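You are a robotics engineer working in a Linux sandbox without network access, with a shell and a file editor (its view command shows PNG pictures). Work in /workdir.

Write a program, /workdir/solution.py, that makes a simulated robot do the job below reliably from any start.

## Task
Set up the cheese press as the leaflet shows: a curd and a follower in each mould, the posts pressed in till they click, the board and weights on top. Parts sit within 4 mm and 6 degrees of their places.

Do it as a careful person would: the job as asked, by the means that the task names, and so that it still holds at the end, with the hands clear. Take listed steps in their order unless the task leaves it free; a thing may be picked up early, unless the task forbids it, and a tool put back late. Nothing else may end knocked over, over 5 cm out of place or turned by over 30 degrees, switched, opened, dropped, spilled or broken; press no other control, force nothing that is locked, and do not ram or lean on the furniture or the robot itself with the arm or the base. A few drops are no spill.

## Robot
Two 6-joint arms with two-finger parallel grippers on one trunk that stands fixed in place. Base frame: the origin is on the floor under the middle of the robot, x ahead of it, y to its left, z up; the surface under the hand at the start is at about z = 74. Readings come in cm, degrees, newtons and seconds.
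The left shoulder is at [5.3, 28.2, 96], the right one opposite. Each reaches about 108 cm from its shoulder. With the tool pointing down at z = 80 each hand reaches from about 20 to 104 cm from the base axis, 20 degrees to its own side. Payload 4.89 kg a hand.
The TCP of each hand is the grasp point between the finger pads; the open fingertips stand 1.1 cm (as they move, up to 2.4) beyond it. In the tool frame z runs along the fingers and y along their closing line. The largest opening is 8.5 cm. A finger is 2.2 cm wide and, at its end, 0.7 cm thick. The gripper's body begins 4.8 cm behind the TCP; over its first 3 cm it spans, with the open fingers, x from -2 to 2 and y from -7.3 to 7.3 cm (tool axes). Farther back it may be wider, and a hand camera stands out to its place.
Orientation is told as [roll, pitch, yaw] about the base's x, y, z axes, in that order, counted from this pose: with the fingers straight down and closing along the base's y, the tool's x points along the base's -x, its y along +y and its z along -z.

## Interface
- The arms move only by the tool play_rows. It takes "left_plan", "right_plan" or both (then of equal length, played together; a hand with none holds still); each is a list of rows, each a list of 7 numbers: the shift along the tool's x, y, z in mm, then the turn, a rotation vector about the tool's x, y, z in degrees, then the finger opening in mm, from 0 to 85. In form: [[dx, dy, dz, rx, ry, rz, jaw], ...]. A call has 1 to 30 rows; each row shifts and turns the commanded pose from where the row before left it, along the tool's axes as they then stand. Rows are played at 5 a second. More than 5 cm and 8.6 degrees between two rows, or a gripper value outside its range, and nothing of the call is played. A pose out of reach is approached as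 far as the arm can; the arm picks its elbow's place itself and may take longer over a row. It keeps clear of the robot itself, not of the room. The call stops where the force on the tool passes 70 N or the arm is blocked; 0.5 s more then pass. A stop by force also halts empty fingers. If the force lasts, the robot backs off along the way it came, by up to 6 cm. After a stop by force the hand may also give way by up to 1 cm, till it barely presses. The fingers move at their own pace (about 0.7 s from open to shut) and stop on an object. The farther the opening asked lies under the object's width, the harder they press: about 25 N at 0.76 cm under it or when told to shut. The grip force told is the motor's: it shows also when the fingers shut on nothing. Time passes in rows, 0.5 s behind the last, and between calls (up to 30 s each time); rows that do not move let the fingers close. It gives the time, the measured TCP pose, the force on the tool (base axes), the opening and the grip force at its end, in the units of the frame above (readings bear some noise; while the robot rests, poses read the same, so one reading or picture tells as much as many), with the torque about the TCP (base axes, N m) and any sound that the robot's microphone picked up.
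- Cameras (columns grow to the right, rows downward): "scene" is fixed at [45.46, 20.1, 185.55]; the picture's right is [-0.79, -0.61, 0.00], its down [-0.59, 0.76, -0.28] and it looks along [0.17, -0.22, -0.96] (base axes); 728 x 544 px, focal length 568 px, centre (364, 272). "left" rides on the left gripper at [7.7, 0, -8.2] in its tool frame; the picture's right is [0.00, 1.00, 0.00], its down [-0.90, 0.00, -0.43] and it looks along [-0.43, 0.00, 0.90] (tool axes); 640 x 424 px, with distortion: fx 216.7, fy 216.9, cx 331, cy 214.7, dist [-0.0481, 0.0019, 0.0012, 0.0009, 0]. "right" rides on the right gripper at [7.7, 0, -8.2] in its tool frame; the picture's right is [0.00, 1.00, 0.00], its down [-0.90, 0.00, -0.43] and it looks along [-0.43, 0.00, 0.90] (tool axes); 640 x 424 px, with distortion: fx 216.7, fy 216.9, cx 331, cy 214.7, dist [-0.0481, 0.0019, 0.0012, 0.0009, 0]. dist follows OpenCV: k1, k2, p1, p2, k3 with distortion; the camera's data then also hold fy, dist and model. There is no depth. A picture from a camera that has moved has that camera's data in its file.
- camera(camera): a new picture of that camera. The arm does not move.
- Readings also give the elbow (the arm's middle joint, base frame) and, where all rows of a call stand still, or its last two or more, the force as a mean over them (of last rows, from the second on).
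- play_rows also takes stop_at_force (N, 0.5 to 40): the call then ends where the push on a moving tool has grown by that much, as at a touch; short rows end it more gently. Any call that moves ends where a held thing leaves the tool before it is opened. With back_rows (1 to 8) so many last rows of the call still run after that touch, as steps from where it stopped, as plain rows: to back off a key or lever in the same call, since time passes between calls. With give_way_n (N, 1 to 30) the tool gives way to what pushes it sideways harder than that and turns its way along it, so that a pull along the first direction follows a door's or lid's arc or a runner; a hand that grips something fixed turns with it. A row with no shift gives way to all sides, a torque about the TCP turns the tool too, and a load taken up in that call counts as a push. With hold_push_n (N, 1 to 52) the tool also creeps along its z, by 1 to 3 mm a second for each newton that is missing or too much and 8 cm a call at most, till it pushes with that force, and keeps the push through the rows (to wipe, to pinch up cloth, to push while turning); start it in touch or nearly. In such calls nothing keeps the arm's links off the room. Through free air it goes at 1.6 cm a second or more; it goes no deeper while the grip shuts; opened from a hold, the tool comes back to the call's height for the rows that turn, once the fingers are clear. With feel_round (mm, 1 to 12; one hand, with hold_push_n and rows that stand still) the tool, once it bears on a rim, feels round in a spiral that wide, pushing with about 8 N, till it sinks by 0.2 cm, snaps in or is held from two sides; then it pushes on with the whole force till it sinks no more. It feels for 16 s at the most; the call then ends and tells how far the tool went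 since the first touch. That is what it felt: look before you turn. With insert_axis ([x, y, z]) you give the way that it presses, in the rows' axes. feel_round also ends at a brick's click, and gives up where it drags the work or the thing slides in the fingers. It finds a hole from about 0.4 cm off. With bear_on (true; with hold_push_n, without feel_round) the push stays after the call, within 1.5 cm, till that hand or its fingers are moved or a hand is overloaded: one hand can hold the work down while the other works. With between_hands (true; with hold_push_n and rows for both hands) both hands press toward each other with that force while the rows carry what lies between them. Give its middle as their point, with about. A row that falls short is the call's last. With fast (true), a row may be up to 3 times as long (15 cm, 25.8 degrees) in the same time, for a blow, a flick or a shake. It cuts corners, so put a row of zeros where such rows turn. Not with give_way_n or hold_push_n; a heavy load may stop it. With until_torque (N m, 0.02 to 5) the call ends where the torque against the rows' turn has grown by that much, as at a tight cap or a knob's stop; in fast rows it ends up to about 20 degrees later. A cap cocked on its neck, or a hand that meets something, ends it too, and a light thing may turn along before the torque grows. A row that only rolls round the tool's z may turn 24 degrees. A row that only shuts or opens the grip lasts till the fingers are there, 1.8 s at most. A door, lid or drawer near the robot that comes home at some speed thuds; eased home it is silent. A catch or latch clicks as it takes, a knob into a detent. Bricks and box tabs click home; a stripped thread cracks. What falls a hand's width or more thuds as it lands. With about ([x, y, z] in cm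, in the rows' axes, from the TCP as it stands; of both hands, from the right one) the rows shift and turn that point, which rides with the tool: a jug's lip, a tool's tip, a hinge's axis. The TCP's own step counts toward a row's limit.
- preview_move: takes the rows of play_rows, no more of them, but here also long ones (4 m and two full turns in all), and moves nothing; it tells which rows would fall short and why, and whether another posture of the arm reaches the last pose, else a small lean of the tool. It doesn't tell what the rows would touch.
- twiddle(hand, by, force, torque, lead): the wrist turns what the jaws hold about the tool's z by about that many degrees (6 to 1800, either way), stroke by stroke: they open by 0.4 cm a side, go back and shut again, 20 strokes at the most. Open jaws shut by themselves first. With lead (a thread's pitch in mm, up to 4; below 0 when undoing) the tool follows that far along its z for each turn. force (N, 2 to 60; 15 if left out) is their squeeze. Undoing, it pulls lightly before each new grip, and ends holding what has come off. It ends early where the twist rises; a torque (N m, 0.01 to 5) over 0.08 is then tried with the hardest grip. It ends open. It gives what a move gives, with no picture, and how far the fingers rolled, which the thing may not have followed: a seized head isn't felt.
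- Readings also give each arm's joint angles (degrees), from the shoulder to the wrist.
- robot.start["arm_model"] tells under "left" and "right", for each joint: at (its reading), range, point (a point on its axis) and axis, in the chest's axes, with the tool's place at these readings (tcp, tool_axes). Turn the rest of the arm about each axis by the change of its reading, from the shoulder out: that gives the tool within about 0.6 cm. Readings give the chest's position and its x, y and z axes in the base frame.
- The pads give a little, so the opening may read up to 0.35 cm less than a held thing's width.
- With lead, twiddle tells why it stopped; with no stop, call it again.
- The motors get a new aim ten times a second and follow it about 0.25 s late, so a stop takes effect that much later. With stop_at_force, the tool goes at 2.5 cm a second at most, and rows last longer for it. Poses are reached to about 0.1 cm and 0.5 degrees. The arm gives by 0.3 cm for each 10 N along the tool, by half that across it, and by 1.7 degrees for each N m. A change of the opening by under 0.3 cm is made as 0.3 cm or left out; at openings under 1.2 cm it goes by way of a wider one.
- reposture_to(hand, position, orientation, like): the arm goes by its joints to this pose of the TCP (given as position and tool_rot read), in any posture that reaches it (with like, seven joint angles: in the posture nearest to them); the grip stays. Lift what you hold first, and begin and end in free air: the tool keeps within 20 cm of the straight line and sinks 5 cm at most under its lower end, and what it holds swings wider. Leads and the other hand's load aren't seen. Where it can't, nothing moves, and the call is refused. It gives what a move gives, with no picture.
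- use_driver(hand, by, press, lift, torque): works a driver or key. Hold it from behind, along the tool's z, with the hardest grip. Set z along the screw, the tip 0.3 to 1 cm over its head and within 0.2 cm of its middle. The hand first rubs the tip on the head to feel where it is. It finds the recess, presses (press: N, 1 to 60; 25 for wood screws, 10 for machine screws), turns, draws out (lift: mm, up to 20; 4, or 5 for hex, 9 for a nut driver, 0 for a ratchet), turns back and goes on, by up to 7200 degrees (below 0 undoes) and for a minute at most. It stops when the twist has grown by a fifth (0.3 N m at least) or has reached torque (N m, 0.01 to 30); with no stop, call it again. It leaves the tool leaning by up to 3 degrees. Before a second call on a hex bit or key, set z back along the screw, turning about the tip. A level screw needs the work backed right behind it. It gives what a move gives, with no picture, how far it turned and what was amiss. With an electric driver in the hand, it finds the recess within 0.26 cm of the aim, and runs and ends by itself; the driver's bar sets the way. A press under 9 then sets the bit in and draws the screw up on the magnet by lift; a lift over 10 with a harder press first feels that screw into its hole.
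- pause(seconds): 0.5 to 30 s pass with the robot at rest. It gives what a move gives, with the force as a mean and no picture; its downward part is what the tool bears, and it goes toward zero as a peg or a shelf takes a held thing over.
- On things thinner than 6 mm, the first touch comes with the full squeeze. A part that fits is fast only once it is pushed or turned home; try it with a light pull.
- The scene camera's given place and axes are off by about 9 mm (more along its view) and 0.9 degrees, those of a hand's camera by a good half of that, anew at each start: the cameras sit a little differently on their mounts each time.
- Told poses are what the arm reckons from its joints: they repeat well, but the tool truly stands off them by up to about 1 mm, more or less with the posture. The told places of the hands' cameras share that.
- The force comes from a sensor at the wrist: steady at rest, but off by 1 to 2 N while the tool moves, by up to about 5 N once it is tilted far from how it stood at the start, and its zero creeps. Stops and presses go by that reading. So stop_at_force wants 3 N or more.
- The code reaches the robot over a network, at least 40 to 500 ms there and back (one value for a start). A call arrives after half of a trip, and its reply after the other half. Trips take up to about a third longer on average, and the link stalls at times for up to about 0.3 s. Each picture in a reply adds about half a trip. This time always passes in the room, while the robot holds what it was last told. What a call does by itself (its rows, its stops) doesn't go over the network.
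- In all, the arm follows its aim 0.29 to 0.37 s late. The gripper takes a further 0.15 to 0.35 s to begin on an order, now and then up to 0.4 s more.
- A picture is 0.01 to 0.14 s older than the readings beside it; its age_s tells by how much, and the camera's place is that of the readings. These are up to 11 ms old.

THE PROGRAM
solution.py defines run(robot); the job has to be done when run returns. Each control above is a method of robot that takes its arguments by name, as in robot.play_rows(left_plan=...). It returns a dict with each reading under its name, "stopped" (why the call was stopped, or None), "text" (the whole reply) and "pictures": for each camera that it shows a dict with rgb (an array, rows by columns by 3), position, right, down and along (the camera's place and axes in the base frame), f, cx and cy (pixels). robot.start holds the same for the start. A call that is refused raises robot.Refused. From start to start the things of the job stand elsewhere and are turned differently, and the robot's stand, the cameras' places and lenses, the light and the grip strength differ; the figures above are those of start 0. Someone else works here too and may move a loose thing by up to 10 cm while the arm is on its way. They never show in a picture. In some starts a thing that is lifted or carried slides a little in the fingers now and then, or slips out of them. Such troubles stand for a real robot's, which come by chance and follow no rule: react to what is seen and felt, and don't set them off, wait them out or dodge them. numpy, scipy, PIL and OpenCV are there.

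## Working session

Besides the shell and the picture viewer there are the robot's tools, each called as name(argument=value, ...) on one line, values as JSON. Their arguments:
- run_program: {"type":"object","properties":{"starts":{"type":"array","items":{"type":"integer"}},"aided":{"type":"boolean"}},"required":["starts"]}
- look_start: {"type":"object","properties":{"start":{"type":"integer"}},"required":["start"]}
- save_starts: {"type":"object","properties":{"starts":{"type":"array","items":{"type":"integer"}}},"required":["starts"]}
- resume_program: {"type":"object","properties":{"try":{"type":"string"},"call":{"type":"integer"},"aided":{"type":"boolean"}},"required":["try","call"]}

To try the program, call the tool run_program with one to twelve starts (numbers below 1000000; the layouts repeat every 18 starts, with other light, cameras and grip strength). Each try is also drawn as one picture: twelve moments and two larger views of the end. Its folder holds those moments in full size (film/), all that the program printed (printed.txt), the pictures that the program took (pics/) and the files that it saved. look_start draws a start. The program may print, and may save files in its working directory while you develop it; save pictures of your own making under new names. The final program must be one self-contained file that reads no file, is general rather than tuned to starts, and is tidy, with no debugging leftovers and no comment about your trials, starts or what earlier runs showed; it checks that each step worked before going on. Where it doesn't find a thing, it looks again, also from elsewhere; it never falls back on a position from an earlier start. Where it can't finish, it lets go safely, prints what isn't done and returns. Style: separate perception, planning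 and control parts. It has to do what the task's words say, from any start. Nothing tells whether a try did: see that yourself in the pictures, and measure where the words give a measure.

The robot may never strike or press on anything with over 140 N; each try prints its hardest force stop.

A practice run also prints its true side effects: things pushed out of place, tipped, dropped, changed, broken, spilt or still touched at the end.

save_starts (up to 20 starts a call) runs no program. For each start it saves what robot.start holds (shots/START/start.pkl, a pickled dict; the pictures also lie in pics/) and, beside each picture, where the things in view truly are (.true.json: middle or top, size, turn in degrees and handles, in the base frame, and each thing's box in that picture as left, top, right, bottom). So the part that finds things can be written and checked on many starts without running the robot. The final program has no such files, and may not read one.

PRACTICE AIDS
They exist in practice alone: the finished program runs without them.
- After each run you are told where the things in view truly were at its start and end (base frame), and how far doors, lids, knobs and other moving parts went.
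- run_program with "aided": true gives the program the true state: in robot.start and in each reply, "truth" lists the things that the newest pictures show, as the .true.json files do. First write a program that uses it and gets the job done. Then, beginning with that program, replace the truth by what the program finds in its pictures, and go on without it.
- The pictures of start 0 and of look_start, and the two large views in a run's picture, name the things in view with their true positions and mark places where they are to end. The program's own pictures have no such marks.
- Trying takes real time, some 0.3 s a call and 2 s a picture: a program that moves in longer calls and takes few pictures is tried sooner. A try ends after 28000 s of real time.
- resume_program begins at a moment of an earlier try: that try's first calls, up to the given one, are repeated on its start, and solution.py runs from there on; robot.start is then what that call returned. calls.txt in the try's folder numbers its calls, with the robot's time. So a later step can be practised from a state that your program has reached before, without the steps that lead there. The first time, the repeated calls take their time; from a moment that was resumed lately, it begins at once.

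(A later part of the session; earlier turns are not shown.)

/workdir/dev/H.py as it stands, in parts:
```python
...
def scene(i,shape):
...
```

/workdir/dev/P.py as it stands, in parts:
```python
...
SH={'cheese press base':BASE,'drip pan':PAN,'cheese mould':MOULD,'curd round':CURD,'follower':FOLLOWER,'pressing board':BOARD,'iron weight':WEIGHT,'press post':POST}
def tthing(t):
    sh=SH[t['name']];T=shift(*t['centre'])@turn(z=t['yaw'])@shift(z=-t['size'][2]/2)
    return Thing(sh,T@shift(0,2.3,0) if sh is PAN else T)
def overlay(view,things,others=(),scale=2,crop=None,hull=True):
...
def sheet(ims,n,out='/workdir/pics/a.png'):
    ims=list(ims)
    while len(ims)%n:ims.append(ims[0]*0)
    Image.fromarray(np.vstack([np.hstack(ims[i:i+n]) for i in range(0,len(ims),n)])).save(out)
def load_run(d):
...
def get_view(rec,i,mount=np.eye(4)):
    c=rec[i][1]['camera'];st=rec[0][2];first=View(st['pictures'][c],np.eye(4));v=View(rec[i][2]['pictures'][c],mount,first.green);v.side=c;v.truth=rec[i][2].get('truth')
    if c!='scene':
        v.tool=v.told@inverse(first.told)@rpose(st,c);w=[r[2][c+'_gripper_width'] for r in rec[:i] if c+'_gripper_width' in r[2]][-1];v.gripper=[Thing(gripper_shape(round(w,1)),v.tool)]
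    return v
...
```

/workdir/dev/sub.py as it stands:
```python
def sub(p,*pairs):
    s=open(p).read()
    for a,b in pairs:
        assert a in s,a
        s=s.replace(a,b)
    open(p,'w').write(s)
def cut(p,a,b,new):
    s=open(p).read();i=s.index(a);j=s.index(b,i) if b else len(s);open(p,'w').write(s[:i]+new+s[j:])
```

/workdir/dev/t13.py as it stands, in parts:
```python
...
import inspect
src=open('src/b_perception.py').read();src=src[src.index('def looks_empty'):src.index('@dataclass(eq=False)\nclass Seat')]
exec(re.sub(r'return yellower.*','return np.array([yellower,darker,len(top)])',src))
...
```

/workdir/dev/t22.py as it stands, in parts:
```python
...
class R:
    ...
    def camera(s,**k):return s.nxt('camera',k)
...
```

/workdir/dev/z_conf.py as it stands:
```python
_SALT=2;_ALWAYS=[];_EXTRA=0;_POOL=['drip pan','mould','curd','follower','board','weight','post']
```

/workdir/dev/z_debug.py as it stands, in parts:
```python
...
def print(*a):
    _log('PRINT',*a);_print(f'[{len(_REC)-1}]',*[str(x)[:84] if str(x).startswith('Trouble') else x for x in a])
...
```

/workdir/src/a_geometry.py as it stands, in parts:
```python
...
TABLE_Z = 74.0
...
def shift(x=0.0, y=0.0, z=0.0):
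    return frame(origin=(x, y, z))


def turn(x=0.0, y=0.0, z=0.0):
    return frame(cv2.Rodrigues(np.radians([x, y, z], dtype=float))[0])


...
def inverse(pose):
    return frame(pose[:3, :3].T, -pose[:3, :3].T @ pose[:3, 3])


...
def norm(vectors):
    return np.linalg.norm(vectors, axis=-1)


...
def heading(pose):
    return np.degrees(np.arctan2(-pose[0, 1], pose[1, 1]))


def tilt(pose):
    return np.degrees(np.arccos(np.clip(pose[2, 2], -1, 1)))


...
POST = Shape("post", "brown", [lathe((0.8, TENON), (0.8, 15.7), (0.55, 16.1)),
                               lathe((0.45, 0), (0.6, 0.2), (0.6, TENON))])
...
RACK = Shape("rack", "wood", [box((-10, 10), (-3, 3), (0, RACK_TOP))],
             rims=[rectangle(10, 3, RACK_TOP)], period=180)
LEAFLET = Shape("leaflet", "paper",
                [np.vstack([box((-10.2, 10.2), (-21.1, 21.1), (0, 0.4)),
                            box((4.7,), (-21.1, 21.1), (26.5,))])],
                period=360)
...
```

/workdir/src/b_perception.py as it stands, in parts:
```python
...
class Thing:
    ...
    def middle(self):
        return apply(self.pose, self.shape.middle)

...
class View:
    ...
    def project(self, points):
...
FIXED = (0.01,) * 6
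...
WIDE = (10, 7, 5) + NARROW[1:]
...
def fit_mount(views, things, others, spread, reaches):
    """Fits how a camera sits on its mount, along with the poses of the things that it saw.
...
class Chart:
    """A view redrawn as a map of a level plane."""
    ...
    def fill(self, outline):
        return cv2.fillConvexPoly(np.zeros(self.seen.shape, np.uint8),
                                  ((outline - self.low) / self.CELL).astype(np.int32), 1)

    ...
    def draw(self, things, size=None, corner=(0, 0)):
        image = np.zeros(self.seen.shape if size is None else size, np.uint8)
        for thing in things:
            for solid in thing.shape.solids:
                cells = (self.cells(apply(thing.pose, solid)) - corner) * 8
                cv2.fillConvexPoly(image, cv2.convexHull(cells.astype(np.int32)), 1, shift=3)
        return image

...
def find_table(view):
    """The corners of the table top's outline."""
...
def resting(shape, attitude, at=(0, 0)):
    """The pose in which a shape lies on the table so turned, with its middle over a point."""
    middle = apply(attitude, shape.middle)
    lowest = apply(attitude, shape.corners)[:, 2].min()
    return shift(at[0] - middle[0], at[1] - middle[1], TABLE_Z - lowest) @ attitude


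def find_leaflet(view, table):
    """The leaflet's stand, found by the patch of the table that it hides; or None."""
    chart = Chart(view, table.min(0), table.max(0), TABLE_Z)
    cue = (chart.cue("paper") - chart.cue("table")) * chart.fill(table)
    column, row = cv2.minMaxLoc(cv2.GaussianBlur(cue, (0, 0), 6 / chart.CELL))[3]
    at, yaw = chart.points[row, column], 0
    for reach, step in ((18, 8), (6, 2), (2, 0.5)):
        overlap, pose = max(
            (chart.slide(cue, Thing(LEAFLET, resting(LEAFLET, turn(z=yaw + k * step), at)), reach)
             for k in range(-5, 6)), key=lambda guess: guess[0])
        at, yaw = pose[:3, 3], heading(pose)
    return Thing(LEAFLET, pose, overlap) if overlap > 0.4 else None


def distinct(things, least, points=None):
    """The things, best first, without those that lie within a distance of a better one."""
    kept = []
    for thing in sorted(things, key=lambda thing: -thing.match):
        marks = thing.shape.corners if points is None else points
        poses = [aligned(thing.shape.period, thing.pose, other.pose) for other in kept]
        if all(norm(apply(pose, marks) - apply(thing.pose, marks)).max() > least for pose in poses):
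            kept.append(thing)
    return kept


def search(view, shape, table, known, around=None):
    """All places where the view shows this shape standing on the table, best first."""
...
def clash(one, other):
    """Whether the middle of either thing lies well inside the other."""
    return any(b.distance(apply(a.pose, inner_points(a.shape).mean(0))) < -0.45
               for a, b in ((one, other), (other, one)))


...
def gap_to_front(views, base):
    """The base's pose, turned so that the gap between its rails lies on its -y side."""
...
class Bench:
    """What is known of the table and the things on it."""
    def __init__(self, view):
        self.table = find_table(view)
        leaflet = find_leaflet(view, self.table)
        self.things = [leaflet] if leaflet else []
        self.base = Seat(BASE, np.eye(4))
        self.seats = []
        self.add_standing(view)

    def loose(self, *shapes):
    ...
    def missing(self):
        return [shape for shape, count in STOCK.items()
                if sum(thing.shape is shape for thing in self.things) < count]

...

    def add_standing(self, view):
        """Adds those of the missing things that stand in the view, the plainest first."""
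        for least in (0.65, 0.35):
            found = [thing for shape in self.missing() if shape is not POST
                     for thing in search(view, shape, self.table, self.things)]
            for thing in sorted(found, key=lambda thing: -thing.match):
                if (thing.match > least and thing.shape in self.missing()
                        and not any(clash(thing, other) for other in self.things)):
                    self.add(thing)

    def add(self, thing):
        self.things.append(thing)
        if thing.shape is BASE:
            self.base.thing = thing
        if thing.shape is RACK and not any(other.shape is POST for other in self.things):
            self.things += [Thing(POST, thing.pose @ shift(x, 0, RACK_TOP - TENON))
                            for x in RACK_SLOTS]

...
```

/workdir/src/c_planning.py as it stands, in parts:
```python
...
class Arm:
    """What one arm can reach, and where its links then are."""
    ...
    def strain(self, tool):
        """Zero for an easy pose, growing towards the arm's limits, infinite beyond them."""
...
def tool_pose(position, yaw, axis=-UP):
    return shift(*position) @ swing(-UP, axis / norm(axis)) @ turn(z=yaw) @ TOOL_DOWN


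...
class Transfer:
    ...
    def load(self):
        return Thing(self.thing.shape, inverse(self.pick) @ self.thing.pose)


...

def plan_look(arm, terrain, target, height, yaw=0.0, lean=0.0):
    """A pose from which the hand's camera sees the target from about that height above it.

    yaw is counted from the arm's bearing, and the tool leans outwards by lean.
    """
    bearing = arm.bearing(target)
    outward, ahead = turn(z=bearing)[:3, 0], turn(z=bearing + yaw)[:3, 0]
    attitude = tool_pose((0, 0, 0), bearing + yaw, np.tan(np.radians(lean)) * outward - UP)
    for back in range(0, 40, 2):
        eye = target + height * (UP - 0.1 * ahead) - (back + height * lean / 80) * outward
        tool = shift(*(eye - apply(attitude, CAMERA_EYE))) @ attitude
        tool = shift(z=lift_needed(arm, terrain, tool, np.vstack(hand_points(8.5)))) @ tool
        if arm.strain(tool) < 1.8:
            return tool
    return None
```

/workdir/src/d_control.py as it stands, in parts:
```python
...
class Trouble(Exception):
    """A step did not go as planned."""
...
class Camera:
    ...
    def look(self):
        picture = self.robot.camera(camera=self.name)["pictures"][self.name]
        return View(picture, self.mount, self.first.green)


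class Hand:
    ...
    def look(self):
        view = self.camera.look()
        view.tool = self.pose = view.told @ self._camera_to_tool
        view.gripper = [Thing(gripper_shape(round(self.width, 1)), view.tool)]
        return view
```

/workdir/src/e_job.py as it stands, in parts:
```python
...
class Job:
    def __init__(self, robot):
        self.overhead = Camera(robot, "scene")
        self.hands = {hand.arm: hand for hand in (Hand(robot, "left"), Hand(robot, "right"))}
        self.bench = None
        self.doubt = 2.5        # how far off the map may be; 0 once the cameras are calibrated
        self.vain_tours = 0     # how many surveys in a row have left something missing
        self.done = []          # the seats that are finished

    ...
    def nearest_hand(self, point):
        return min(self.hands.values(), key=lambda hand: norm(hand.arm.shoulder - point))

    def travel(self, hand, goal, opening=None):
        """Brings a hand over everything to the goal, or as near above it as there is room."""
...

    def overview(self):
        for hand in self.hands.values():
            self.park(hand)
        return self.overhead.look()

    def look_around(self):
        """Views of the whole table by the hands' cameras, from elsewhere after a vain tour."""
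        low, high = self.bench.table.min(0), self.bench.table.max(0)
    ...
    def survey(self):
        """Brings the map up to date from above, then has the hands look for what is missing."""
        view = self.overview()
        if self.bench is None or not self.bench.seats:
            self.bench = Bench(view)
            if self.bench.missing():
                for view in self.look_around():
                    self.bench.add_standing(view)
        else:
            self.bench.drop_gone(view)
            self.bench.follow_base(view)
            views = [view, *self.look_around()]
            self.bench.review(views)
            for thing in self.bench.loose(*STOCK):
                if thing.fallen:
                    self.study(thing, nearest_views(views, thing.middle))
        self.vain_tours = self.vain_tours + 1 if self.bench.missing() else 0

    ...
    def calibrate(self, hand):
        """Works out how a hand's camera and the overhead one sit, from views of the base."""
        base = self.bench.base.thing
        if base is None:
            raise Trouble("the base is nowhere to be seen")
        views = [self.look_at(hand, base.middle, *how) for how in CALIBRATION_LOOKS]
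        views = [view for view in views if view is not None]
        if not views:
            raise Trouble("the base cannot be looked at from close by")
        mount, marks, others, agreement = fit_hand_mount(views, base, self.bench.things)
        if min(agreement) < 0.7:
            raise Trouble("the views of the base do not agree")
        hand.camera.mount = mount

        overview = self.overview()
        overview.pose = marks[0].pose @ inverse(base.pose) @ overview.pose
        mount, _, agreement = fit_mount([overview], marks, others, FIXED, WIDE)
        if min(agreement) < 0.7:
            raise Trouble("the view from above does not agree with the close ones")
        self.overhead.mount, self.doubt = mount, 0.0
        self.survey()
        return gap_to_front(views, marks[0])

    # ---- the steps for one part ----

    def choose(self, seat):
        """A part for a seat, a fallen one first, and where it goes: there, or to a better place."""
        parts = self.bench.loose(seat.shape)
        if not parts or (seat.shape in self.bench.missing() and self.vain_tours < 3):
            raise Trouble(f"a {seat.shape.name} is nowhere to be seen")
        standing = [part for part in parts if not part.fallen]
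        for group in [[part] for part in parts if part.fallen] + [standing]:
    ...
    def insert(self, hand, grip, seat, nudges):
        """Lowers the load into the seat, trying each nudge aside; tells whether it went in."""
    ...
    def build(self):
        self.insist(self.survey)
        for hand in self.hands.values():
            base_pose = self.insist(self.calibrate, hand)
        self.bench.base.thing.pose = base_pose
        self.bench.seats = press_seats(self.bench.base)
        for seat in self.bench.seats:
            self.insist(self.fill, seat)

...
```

run_program(starts=[341,338,369,362,303,361], aided=true)

```text
start 341: the program ran to its end; ended at 30 s after 11 calls; force stops 0; side effects: none; picture: runs/029_start341/film.png
truly, at the start (base frame, cm): cheese press base middle [71.2, -10.2, 75.8], turned -85.0 degrees; drip pan middle [77.6, -49.0, 75.0], turned 128.0 degrees; cheese mould middle [63.1, -30.1, 77.3], turned -102.0 degrees; curd round middle [51.2, -4.8, 76.0], turned -81.0 degrees; follower middle [51.4, -46.5, 76.9], turned -42.0 degrees; cheese mould middle [60.5, -44.6, 77.3], turned -85.0 degrees; curd round middle [48.3, -36.2, 76.8], turned 5.0 degrees; follower middle [57.2, -57.4, 76.9], turned 103.0 degrees; pressing board middle [63.5, 17.0, 76.4], turned -90.0 degrees; iron weight middle [70.8, 35.2, 75.3], turned 119.0 degrees; iron weight middle [51.0, 20.7, 75.3], turned 99.0 degrees; iron weight middle [54.0, -15.7, 75.3], turned 139.0 degrees; press post middle [75.8, 26.3, 83.1], turned -89.0 degrees; press post middle [75.9, 21.3, 83.1], turned -89.0 degrees; press post middle [76.0, 16.3, 83.1], turned -89.0 degrees; press post middle [76.1, 11.3, 83.1], turned -89.0 degrees
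truly, at the end (base frame, cm): cheese press base middle [71.2, -10.2, 75.8], turned -85.0 degrees; drip pan middle [77.6, -49.0, 75.0], turned 128.0 degrees; cheese mould middle [63.1, -30.1, 77.3], turned -102.0 degrees; curd round middle [51.2, -4.8, 76.0], turned -81.0 degrees; follower middle [51.4, -46.5, 76.9], turned -42.0 degrees; cheese mould middle [60.5, -44.6, 77.3], turned -85.0 degrees; curd round middle [48.3, -36.2, 76.8], turned 5.0 degrees; follower middle [57.2, -57.4, 76.9], turned 103.0 degrees; pressing board middle [63.5, 17.0, 76.4], turned -90.0 degrees; iron weight middle [70.8, 35.2, 75.3], turned 119.0 degrees; iron weight middle [51.0, 20.7, 75.3], turned 99.0 degrees; iron weight middle [54.0, -15.7, 75.3], turned 139.0 degrees; press post middle [75.8, 26.3, 83.1], turned -89.0 degrees; press post middle [75.9, 21.3, 83.1], turned -89.0 degrees; press post middle [76.0, 16.3, 83.1], turned -89.0 degrees; press post middle [76.1, 11.3, 83.1], turned -89.0 degrees
[10] Stopped: there is no free way for the left arm.
[11] Not done: any part of the press.
calls 12 pics 4 cpu 1 snaps 0

start 338: the program ran to its end; ended at 29 s after 11 calls; force stops 0; side effects: none; picture: runs/029_start338/film.png
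truly, at the start (base frame, cm): cheese press base middle [90.9, -11.4, 75.8], turned -83.0 degrees; drip pan middle [103.2, -49.1, 75.0], turned 80.0 degrees; cheese mould middle [76.7, -8.0, 77.3], turned 107.0 degrees; curd round middle [79.4, -44.0, 76.0], turned -103.0 degrees; follower middle [91.5, -31.1, 76.9], turned 56.0 degrees; cheese mould middle [67.2, -50.2, 77.3], turned -103.0 degrees; curd round middle [68.6, -30.1, 76.8], turned 96.0 degrees; follower middle [89.8, -56.2, 76.9], turned 86.0 degrees; pressing board middle [78.2, 17.2, 76.4], turned -95.0 degrees; iron weight middle [65.4, 6.9, 75.3], turned 71.0 degrees; iron weight middle [64.0, -2.0, 75.3], turned -23.0 degrees; iron weight middle [66.6, -13.7, 75.3], turned -35.0 degrees; press post middle [90.5, 26.1, 83.1], turned -86.0 degrees; press post middle [90.9, 21.1, 83.1], turned -86.0 degrees; press post middle [91.2, 16.1, 83.1], turned -86.0 degrees; press post middle [91.6, 11.1, 83.1], turned -86.0 degrees
truly, at the end (base frame, cm): cheese press base middle [90.9, -11.4, 75.8], turned -83.0 degrees; drip pan middle [103.2, -49.1, 75.0], turned 80.0 degrees; cheese mould middle [76.7, -8.0, 77.3], turned 107.0 degrees; curd round middle [79.4, -44.0, 76.0], turned -103.0 degrees; follower middle [91.5, -31.1, 76.9], turned 56.0 degrees; cheese mould middle [67.2, -50.2, 77.3], turned -103.0 degrees; curd round middle [68.6, -30.1, 76.8], turned 96.0 degrees; follower middle [89.8, -56.2, 76.9], turned 86.0 degrees; pressing board middle [78.2, 17.2, 76.4], turned -95.0 degrees; iron weight middle [65.4, 6.9, 75.3], turned 71.0 degrees; iron weight middle [64.0, -2.0, 75.3], turned -23.0 degrees; iron weight middle [66.6, -13.7, 75.3], turned -35.0 degrees; press post middle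 [90.5, 26.1, 83.1], turned -86.0 degrees; press post middle [90.9, 21.1, 83.1], turned -86.0 degrees; press post middle [91.2, 16.1, 83.1], turned -86.0 degrees; press post middle [91.6, 11.1, 83.1], turned -86.0 degrees
[10] Stopped: there is no free way for the left arm.
[11] Not done: any part of the press.
calls 12 pics 4 cpu 1 snaps 0

start 369: the program ran to its end; ended at 34 s after 11 calls; force stops 0; side effects: none; picture: runs/029_start369/film.png
truly, at the start (base frame, cm): cheese press base middle [72.7, -0.4, 75.8], turned -110.0 degrees; drip pan middle [73.5, -26.9, 75.0], turned 170.0 degrees; cheese mould middle [56.6, 8.4, 77.3], turned -92.0 degrees; curd round middle [47.5, -38.1, 76.0], turned -144.0 degrees; follower middle [60.5, -19.8, 76.9], turned -5.0 degrees; cheese mould middle [53.1, -51.6, 77.3], turned 87.0 degrees; curd round middle [49.8, -22.6, 76.8], turned -139.0 degrees; follower middle [63.1, -39.4, 76.9], turned -81.0 degrees; pressing board middle [63.5, 27.0, 76.4], turned -90.0 degrees; iron weight middle [84.7, 37.7, 75.3], turned -114.0 degrees; iron weight middle [54.5, 44.3, 75.3], turned 163.0 degrees; iron weight middle [50.9, 17.0, 75.3], turned 57.0 degrees; press post middle [75.8, 35.7, 83.1], turned -90.0 degrees; press post middle [75.8, 30.7, 83.1], turned -90.0 degrees; press post middle [75.7, 25.7, 83.1], turned -90.0 degrees; press post middle [75.7, 20.7, 83.1], turned -90.0 degrees
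truly, at the end (base frame, cm): cheese press base middle [72.7, -0.4, 75.8], turned -110.0 degrees; drip pan middle [73.5, -26.9, 75.0], turned 170.0 degrees; cheese mould middle [56.6, 8.4, 77.3], turned -92.0 degrees; curd round middle [47.5, -38.1, 76.0], turned -144.0 degrees; follower middle [60.5, -19.8, 76.9], turned -5.0 degrees; cheese mould middle [53.1, -51.6, 77.3], turned 87.0 degrees; curd round middle [49.8, -22.6, 76.8], turned -139.0 degrees; follower middle [63.1, -39.4, 76.9], turned -81.0 degrees; pressing board middle [63.5, 27.0, 76.4], turned -90.0 degrees; iron weight middle [84.7, 37.7, 75.3], turned -114.0 degrees; iron weight middle [54.5, 44.3, 75.3], turned 163.0 degrees; iron weight middle [50.9, 17.0, 75.3], turned 57.0 degrees; press post middle [75.8, 35.7, 83.1], turned -90.0 degrees; press post middle [75.8, 30.7, 83.1], turned -90.0 degrees; press post middle [75.7, 25.7, 83.1], turned -90.0 degrees; press post middle [75.7, 20.7, 83.1], turned -90.0 degrees
[10] Stopped: there is no free way for the left arm.
[11] Not done: any part of the press.
calls 12 pics 4 cpu 1 snaps 0

start 362: the program ran to its end; ended at 33 s after 11 calls; force stops 0; side effects: none; picture: runs/029_start362/film.png
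truly, at the start (base frame, cm): cheese press base middle [66.5, -10.0, 75.8], turned -87.0 degrees; drip pan middle [70.5, -35.7, 75.0], turned 112.0 degrees; cheese mould middle [56.7, -33.0, 77.3], turned -84.0 degrees; curd round middle [46.4, -9.3, 76.0], turned -121.0 degrees; follower middle [52.2, -43.2, 76.9], turned 178.0 degrees; cheese mould middle [57.5, -53.0, 77.3], turned -123.0 degrees; curd round middle [49.3, -17.5, 76.0], turned 125.0 degrees; follower middle [75.1, -54.6, 76.9], turned 37.0 degrees; pressing board middle [56.5, 20.3, 76.4], turned -93.0 degrees; iron weight middle [43.7, 25.6, 75.3], turned 152.0 degrees; iron weight middle [39.3, 4.2, 75.3], turned -93.0 degrees; iron weight middle [44.0, 16.5, 75.3], turned -73.0 degrees; press post middle [72.7, 23.1, 83.1], turned -101.0 degrees; press post middle [71.8, 18.1, 83.1], turned -101.0 degrees; press post middle [70.8, 13.2, 83.1], turned -101.0 degrees; press post middle [69.9, 8.3, 83.1], turned -101.0 degrees
truly, at the end (base frame, cm): cheese press base middle [66.5, -10.0, 75.8], turned -87.0 degrees; drip pan middle [70.5, -35.7, 75.0], turned 112.0 degrees; cheese mould middle [56.7, -33.0, 77.3], turned -84.0 degrees; curd round middle [46.4, -9.3, 76.0], turned -121.0 degrees; follower middle [52.2, -43.2, 76.9], turned 178.0 degrees; cheese mould middle [57.5, -53.0, 77.3], turned -123.0 degrees; curd round middle [49.3, -17.5, 76.0], turned 125.0 degrees; follower middle [75.1, -54.6, 76.9], turned 37.0 degrees; pressing board middle [56.5, 20.3, 76.4], turned -93.0 degrees; iron weight middle [43.7, 25.6, 75.3], turned 152.0 degrees; iron weight middle [39.3, 4.2, 75.3], turned -93.0 degrees; iron weight middle [44.0, 16.5, 75.3], turned -73.0 degrees; press post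 middle [72.7, 23.1, 83.1], turned -101.0 degrees; press post middle [71.8, 18.1, 83.1], turned -101.0 degrees; press post middle [70.8, 13.2, 83.1], turned -101.0 degrees; press post middle [69.9, 8.3, 83.1], turned -101.0 degrees
[10] Stopped: there is no free way for the left arm.
[11] Not done: any part of the press.
calls 12 pics 4 cpu 1 snaps 0

start 303: the program ran to its end; ended at 29 s after 11 calls; force stops 0; side effects: none; picture: runs/029_start303/film.png
truly, at the start (base frame, cm): cheese press base middle [83.6, 4.1, 75.8], turned 3.0 degrees; drip pan middle [84.8, -26.6, 75.0], turned 177.0 degrees; cheese mould middle [67.5, -42.2, 77.3], turned 10.0 degrees; curd round middle [67.1, -9.9, 76.8], turned -140.0 degrees; follower middle [83.5, -39.2, 76.9], turned -120.0 degrees; cheese mould middle [98.7, -11.1, 77.3], turned -35.0 degrees; curd round middle [67.1, -33.5, 76.0], turned -67.0 degrees; follower middle [83.0, -8.9, 76.9], turned -142.0 degrees; pressing board middle [78.2, 27.7, 76.4], turned -94.0 degrees; iron weight middle [63.7, -0.5, 75.3], turned -134.0 degrees; iron weight middle [95.8, 46.5, 75.3], turned 8.0 degrees; iron weight middle [59.4, 9.0, 75.3], turned 142.0 degrees; press post middle [93.3, 31.4, 83.1], turned -95.0 degrees; press post middle [92.8, 26.4, 83.1], turned -95.0 degrees; press post middle [92.4, 21.4, 83.1], turned -95.0 degrees; press post middle [91.9, 16.4, 83.1], turned -95.0 degrees
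truly, at the end (base frame, cm): cheese press base middle [83.6, 4.1, 75.8], turned 3.0 degrees; drip pan middle [84.8, -26.6, 75.0], turned 177.0 degrees; cheese mould middle [67.5, -42.2, 77.3], turned 10.0 degrees; curd round middle [67.1, -9.9, 76.8], turned -140.0 degrees; follower middle [83.5, -39.2, 76.9], turned -120.0 degrees; cheese mould middle [98.7, -11.1, 77.3], turned -35.0 degrees; curd round middle [67.1, -33.5, 76.0], turned -67.0 degrees; follower middle [83.0, -8.9, 76.9], turned -142.0 degrees; pressing board middle [78.2, 27.7, 76.4], turned -94.0 degrees; iron weight middle [63.7, -0.5, 75.3], turned -134.0 degrees; iron weight middle [95.8, 46.5, 75.3], turned 8.0 degrees; iron weight middle [59.4, 9.0, 75.3], turned 142.0 degrees; press post middle [93.3, 31.4, 83.1], turned -95.0 degrees; press post middle [92.8, 26.4, 83.1], turned -95.0 degrees; press post middle [92.4, 21.4, 83.1], turned -95.0 degrees; press post middle [91.9, 16.4, 83.1], turned -95.0 degrees
[10] Stopped: there is no free way for the left arm.
[11] Not done: any part of the press.
calls 12 pics 4 cpu 1 snaps 0

start 361: the program ran to its end; ended at 30 s after 11 calls; force stops 0; side effects: none; picture: runs/029_start361/film.png
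truly, at the start (base frame, cm): cheese press base middle [73.4, -2.4, 75.8], turned 84.0 degrees; drip pan middle [93.8, -23.3, 75.0], turned -174.0 degrees; cheese mould middle [53.8, -3.0, 77.3], turned -128.0 degrees; curd round middle [53.3, -11.8, 76.8], turned 84.0 degrees; follower middle [56.1, -33.6, 76.9], turned -43.0 degrees; cheese mould middle [70.1, -25.7, 77.3], turned -69.0 degrees; curd round middle [59.1, -46.3, 76.0], turned 154.0 degrees; follower middle [77.4, -37.0, 76.9], turned -143.0 degrees; pressing board middle [71.2, 34.1, 76.4], turned -94.0 degrees; iron weight middle [55.8, 47.5, 75.3], turned 37.0 degrees; iron weight middle [53.1, 30.2, 75.3], turned 40.0 degrees; iron weight middle [58.1, 11.4, 75.3], turned -79.0 degrees; press post middle [83.6, 44.0, 83.1], turned -88.0 degrees; press post middle [83.8, 39.0, 83.1], turned -88.0 degrees; press post middle [83.9, 34.0, 83.1], turned -88.0 degrees; press post middle [84.1, 29.0, 83.1], turned -88.0 degrees
truly, at the end (base frame, cm): cheese press base middle [73.4, -2.4, 75.8], turned 84.0 degrees; drip pan middle [93.8, -23.3, 75.0], turned -174.0 degrees; cheese mould middle [53.8, -3.0, 77.3], turned -128.0 degrees; curd round middle [53.3, -11.8, 76.8], turned 84.0 degrees; follower middle [56.1, -33.6, 76.9], turned -43.0 degrees; cheese mould middle [70.1, -25.7, 77.3], turned -69.0 degrees; curd round middle [59.1, -46.3, 76.0], turned 154.0 degrees; follower middle [77.4, -37.0, 76.9], turned -143.0 degrees; pressing board middle [71.2, 34.1, 76.4], turned -94.0 degrees; iron weight middle [55.8, 47.5, 75.3], turned 37.0 degrees; iron weight middle [53.1, 30.2, 75.3], turned 40.0 degrees; iron weight middle [58.1, 11.4, 75.3], turned -79.0 degrees; press post middle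 [83.6, 44.0, 83.1], turned -88.0 degrees; press post middle [83.8, 39.0, 83.1], turned -88.0 degrees; press post middle [83.9, 34.0, 83.1], turned -88.0 degrees; press post middle [84.1, 29.0, 83.1], turned -88.0 degrees
[10] Stopped: there is no free way for the left arm.
[11] Not done: any part of the press.
calls 12 pics 4 cpu 1 snaps 0
```

```bash
cd /workdir && cat > dev/t41.py <<'P'
exec(open('dev/P.py').read())
ims=[]
for f in sorted(glob.glob('runs/029*')):
    run=f[5:];rec=load_run(run);c=[i for i,r in enumerate(rec) if r[0]=='camera']
    T=[tthing(t) for t in rec[0][2]['truth'] if t['name'] in SH]
    for i in c:
        v=get_view(rec,i);b=Bench(v);P=[t for t in b.things if t.shape not in(RACK,LEAFLET)]
        E=[min(norm((u.middle-t.middle)[:2]) for u in T if u.shape is t.shape) for t in P]
        L=[t for t in b.things if t.shape is LEAFLET]
        print(run[9:],i,'miss',[s.name for s in b.missing()],'false',[(t.shape.name,round(float(t.match),2)) for t,e in zip(P,E) if e>4],'err %.1f'%max([e for e in E if e<=4],default=9),'low %.2f'%min(t.match for t in P if t.shape is not POST),'leaf',*[f'{t.match:.2f} {t.middle[:2].round()} {heading(t.pose):.0f}' for t in L],'tab',b.table.min(0).round(),b.table.max(0).round())
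        if run[9:] in('338','362') and i in c[1:3]:
            im=overlay(v,b.things,[],2,None,False);cv2.polylines(im,[(v.project(np.c_[b.table,np.full(len(b.table),74)])*2).astype('i4')],True,(255,255,0));ims.append(cv2.resize(im,None,fx=.62,fy=.62,interpolation=cv2.INTER_AREA))
sheet(ims,2)
P
python dev/t41.py
```

```text
303 3 miss [] false [] err 2.1 low 0.72 leaf 0.84 [117.  -5.] -6 tab [ 59. -65.] [130.  60.]
303 5 miss ['mould'] false [] err 1.3 low 0.69 leaf 0.50 [110.  -4.] -26 tab [ 58. -66.] [130.  61.]
303 7 miss ['mould'] false [('curd', 0.45), ('curd', 0.39), ('mould', 0.38)] err 1.2 low 0.38 leaf tab [ 57. -66.] [130.  61.]
303 10 miss ['mould'] false [] err 1.0 low 0.72 leaf 0.42 [111.  -1.] -38 tab [ 57. -63.] [131.  64.]
338 3 miss [] false [] err 1.3 low 0.80 leaf 0.84 [117.  -9.] -11 tab [ 57. -74.] [132.  49.]
338 5 miss [] false [] err 1.4 low 0.62 leaf 0.43 [115. -10.] -8 tab [ 57. -74.] [129.  52.]
338 7 miss ['mould'] false [('curd', 0.53), ('curd', 0.47)] err 1.5 low 0.47 leaf tab [ 57. -74.] [128.  51.]
338 10 miss ['mould'] false [('curd', 0.45), ('mould', 0.39), ('curd', 0.37)] err 1.9 low 0.37 leaf tab [ 56. -74.] [129.  52.]
341 3 miss ['drip pan', 'mould', 'follower', 'weight'] false [('curd', 0.41), ('curd', 0.4)] err 2.9 low 0.40 leaf tab [ 42. -75.] [118.  50.]
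341 5 miss [] false [] err 1.3 low 0.60 leaf 0.76 [92.  1.] -8 tab [ 42. -73.] [115.  54.]
341 7 miss ['base'] false [] err 1.3 low 0.66 leaf 0.59 [86.  4.] -32 tab [ 42. -73.] [116.  54.]
341 10 miss [] false [] err 0.7 low 0.67 leaf 0.44 [90.  1.] -48 tab [ 42. -74.] [114.  53.]
361 3 miss ['curd', 'mould', 'follower', 'weight'] false [] err 1.5 low 0.45 leaf 0.54 [102.  13.] 13 tab [ 47. -57.] [121.  70.]
361 5 miss [] false [] err 0.5 low 0.58 leaf 0.59 [104.  12.] 6 tab [ 48. -59.] [121.  67.]
361 7 miss [] false [] err 0.7 low 0.66 leaf 0.40 [104.  13.] 4 tab [ 48. -59.] [121.  67.]
361 10 miss [] false [] err 1.9 low 0.68 leaf 0.45 [102.  13.] 4 tab [ 46. -61.] [120.  67.]
362 3 miss [] false [] err 2.6 low 0.73 leaf 0.82 [ 96. -21.] 7 tab [ 40. -71.] [110.  54.]
362 5 miss [] false [] err 1.1 low 0.71 leaf 0.73 [ 94. -22.] 6 tab [ 39. -74.] [112.  53.]
362 7 miss [] false [] err 1.1 low 0.73 leaf 0.51 [ 94. -22.] 6 tab [ 39. -74.] [112.  53.]
362 10 miss [] false [] err 0.5 low 0.73 leaf 0.55 [ 93. -22.] 7 tab [ 38. -74.] [111.  53.]
369 3 miss [] false [] err 3.4 low 0.67 leaf 0.54 [92. -6.] 6 tab [ 42. -61.] [113.  63.]
369 5 miss ['weight'] false [] err 1.2 low 0.67 leaf 0.68 [97. -7.] -8 tab [ 42. -64.] [115.  64.]
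369 7 miss ['weight'] false [] err 1.1 low 0.76 leaf 0.45 [97. -7.] -8 tab [ 42. -64.] [115.  64.]
369 10 miss ['weight'] false [] err 1.1 low 0.67 leaf 0.52 [97. -8.] -9 tab [ 42. -64.] [114.  62.]
```

View /workdir/pics/a.png

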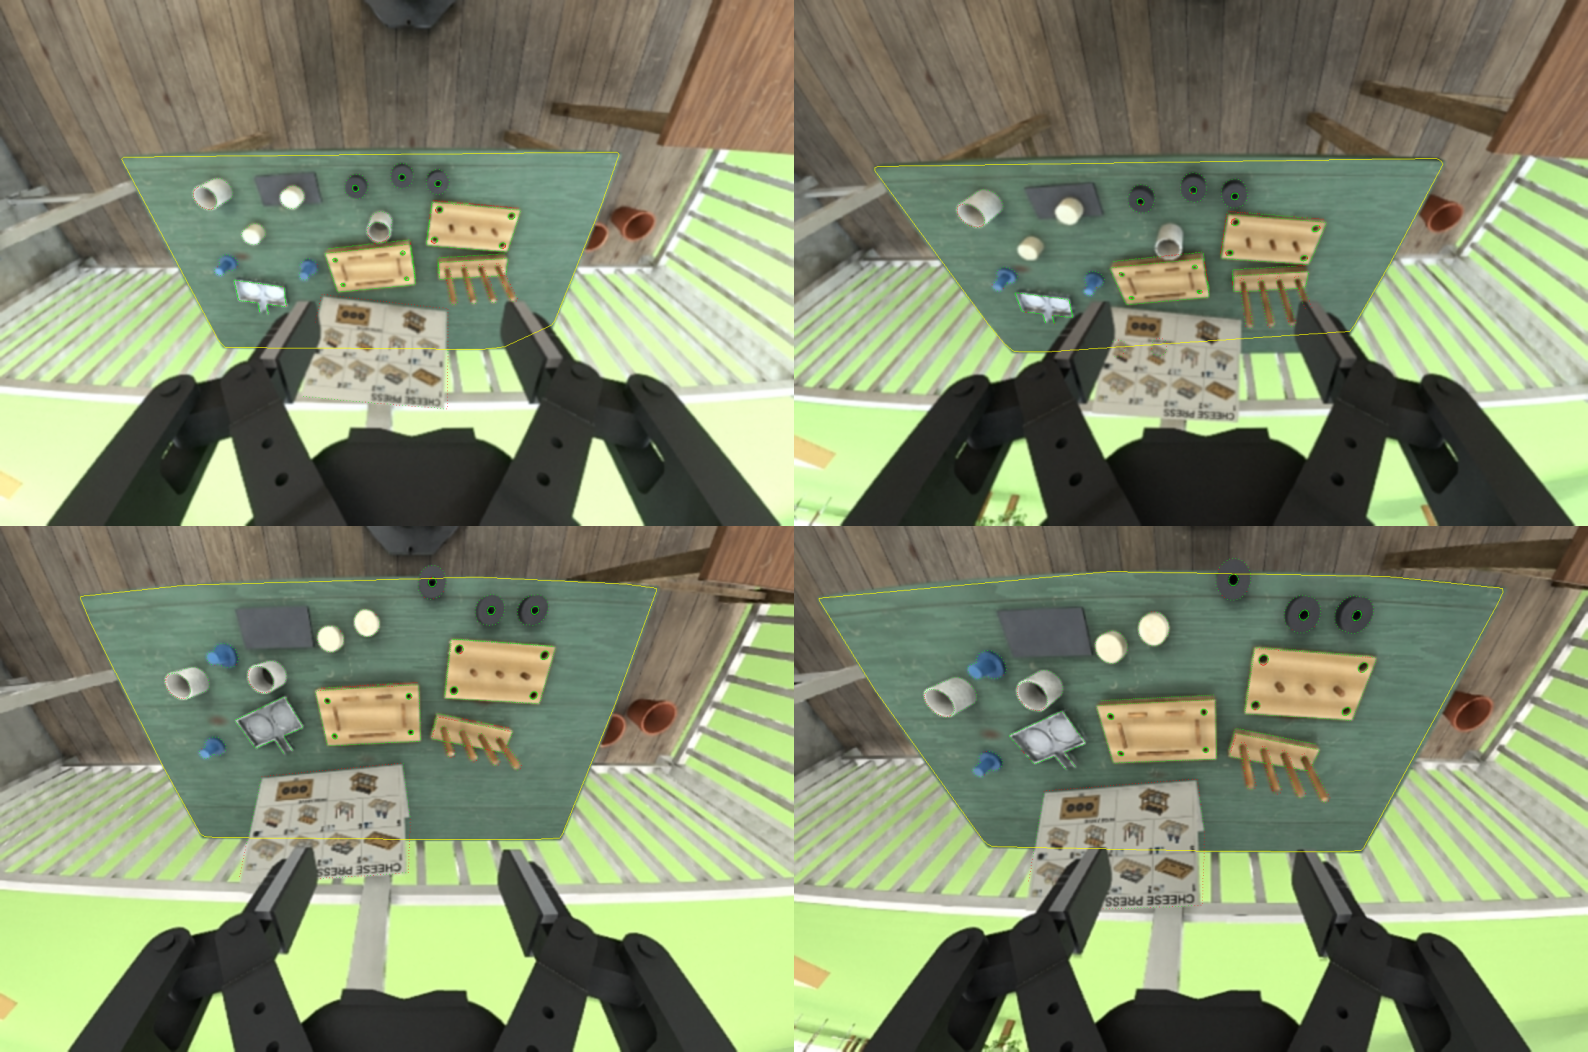

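```bash
cd /workdir && cp -r src /tmp/src_bak && python - <<'P'
import sys;sys.path.insert(0,'dev')
from sub import *
s=open('src/b_perception.py').read()
open('/tmp/old_leaf.py','w').write(s[s.index('def find_leaflet'):s.index('def distinct')].replace('find_leaflet','leaf0'))
cut('src/b_perception.py','def find_leaflet','def distinct','''def find_leaflet(view, table):
    """The leaflet's stand, found by the patch of the table that it hides; or None."""
    def covered(pose):
        return cue[(chart.draw([Thing(LEAFLET, pose)]) & shown) > 0]

    chart = Chart(view, table.min(0), table.max(0), TABLE_Z)
    shown = chart.fill(table) & chart.seen & (1 - chart.draw(view.gripper))
    cue = (chart.cue("paper") - chart.cue("table") - 0.3) * shown
    column, row = cv2.minMaxLoc(cv2.GaussianBlur(cue, (0, 0), 6 / chart.CELL))[3]
    pose = resting(LEAFLET, turn(), chart.points[row, column])
    for step in np.geomspace(8, 0.2, 30):
        pose = max((pose @ shift(x, y) @ turn(z=2 * angle)
                    for x, y, angle in product((0, step, -step), repeat=3)),
                   key=lambda guess: covered(guess).sum())
    return Thing(LEAFLET, pose) if covered(pose).sum() * chart.CELL ** 2 > 150 else None


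''')
cut('src/b_perception.py','    def add_standing(self, view):','    def add(self, thing):','''    def add_standing(self, views, least_matches):
        """Adds those of the missing things that stand in the views, the plainest first."""
        for least in least_matches:
            found = [thing for shape, view in product(self.missing(), views) if shape is not POST
                     for thing in search(view, shape, self.table, self.things)]
            for thing in sorted(found, key=lambda thing: -thing.match):
                if (thing.match > least and thing.shape in self.missing()
                        and not any(clash(thing, other) for other in self.things)):
                    self.add(thing)

''')
sub('src/b_perception.py',('        self.add_standing(view)\n','        self.add_standing([view], (0.7, 0.6))\n'))
sub('src/c_planning.py',('''def plan_look(''','''LOOKOUT = tool_pose((56, 0, TABLE_Z + 60), 0, np.array([0.12, 0, -1]))     # sees the whole table


def plan_look('''))
sub('src/e_job.py',('''        self.overhead = Camera(robot, "scene")
''','''        scene = Camera(robot, "scene")
        self.overhead = scene if tilt(scene.first.told) > 148 else None
'''),('self.doubt = 2.5 ','self.doubt = 3.0 '),
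('''    def overview(self):
''','''    def overview(self):
        """A view of the whole table; by a raised hand if the fixed camera isn't overhead."""
        if self.overhead is None:
            hand = self.nearest_hand(LOOKOUT[:3, 3] - (0, 10, 0))
            self.travel(hand, LOOKOUT, opening=8.5)
            return hand.look()
'''),
('''                for view in self.look_around():
                    self.bench.add_standing(view)
''','''                self.bench.add_standing([view, *self.look_around()], (0.65, 0.35))
'''))
cut('src/e_job.py','''        hand.camera.mount = mount
''','''    # ---- the steps for one part''','''        hand.camera.mount = mount
        if self.overhead is not None:
            overview = self.overview()
            overview.pose = marks[0].pose @ inverse(base.pose) @ overview.pose
            mount, _, agreement = fit_mount([overview], marks, others, FIXED, WIDE)
            if min(agreement) < 0.7:
                raise Trouble("the view from above does not agree with the close ones")
            self.overhead.mount = mount
        self.survey()
        return gap_to_front(views, marks[0])

''')
sub('src/e_job.py',('''        self.bench.base.thing.pose = base_pose
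''','''        self.bench.base.thing.pose, self.doubt = base_pose, 0.0
'''),('''            hand = self.nearest_hand(LOOKOUT[:3, 3] - (0, 10, 0))
''','''            hand = next(iter(self.hands.values()))
'''))
open('dev/t42.py','w').write('''exec(open('dev/P.py').read());exec(open('/tmp/old_leaf.py').read())
L={};A=[]
for d in glob.glob('shots/*'):A.append(round(np.degrees(np.arccos(json.load(open(d+'/pics/000_scene.json'))['along'][2]))))
print(sorted(A)[:24])
for f in sorted(glob.glob('runs/02[239]*')+glob.glob('runs/010*')):
    run=f[5:];rec=load_run(run);c=[i for i,r in enumerate(rec) if r[0]=='camera']
    for i in c[:4 if '029' in run else 1]:
        v=get_view(rec,i);tb=find_table(v);t0=time.time();a=find_leaflet(v,tb);dt=time.time()-t0;b=leaf0(v,tb)
        sh=lambda t:'None' if t is None else f'{t.middle[0]:.0f},{t.middle[1]:.0f},{heading(t.pose):.0f}'
        L.setdefault(int(run[9:])%18,[]).append((f'{run[9:]}:' if v.side=='scene' else 'h:')+sh(a)+(f'(old {sh(b)})' if v.side=='scene' and (not a or not b or norm(a.middle-b.middle)>1.5) else ''))
for k in sorted(L):print(k,*L[k])
print(dt,[Arm(rec[0][2],s).strain(LOOKOUT) for s in('left','right')])
''')
P
python dev/t42.py
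```

```text
[102, 108, 116, 128, 132, 135, 144, 145, 150, 153, 155, 155, 156, 156, 156, 157, 157, 157, 157, 157, 157, 157, 158, 159]
0 108:104,-14,-0 216:105,-17,1
1 109:107,13,5 217:106,16,5(old 106,34,-42) 361:105,14,6(old 102,13,13) h:105,13,4 h:105,13,4 h:103,13,5
2 110:93,-22,7 218:94,-23,7 362:96,-21,7 h:94,-22,6 h:94,-22,6 h:94,-22,6
3 111:98,-7,-2 219:94,-4,-12(old 91,-6,-12)
4 220:105,3,-4
5 221:99,6,9(old 97,5,2)
6 222:113,12,2
7 223:96,-0,-5
9 9:99,-6,-8(old 97,-6,-10) 369:98,-7,-6(old 92,-6,6) h:98,-7,-8 h:99,-7,-8 h:98,-8,-8
10 100:111,-2,-5
11 101:104,-11,3
12 102:108,2,5
13 103:105,1,-8
14 104:114,-10,-10 212:119,-10,-10 338:117,-10,-10 h:116,-10,-10 h:115,-11,-10 h:115,-10,-10
15 105:118,-1,-6 213:118,-5,-5 303:117,-5,-6 h:117,-4,-6 h:117,-5,-7 h:117,-3,-7
16 106:108,-8,-1(old 107,-8,-4) 214:107,-5,-0
17 107:97,-0,-8 215:95,2,-9(old 93,0,27) 341:98,-18,41(old None) h:93,1,-9 h:94,1,-8 h:93,1,-9
0.09073209762573242 [np.float64(1.191991857314421), np.float64(1.2300582728415597)]
```

```bash
cd /workdir && ./build.sh && wc -l src/*.py solution.py && cat build.sh && ls
```

```text
2252 solution.py
   231 src/a_geometry.py
   990 src/b_perception.py
   397 src/c_planning.py
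   153 src/d_control.py
   388 src/e_job.py
  2252 solution.py
  4411 total
#!/bin/bash
cd /workdir
python - "$1" <<'P'
import glob,sys
s='\n\n\n'.join(open(f).read().strip('\n') for f in sorted(glob.glob('src/[a-y]_*.py')))+'\n'
if sys.argv[1]!='final': s+=open('dev/z_debug.py').read()+open('dev/z_conf.py').read()
open('solution.py','w').write(s)
P
python -c "import solution" && wc -l solution.py
build.sh
dev
lg
lq
mont.py
pics
runs
shots
solution.py
src
src_v1
start0
tr.py
```

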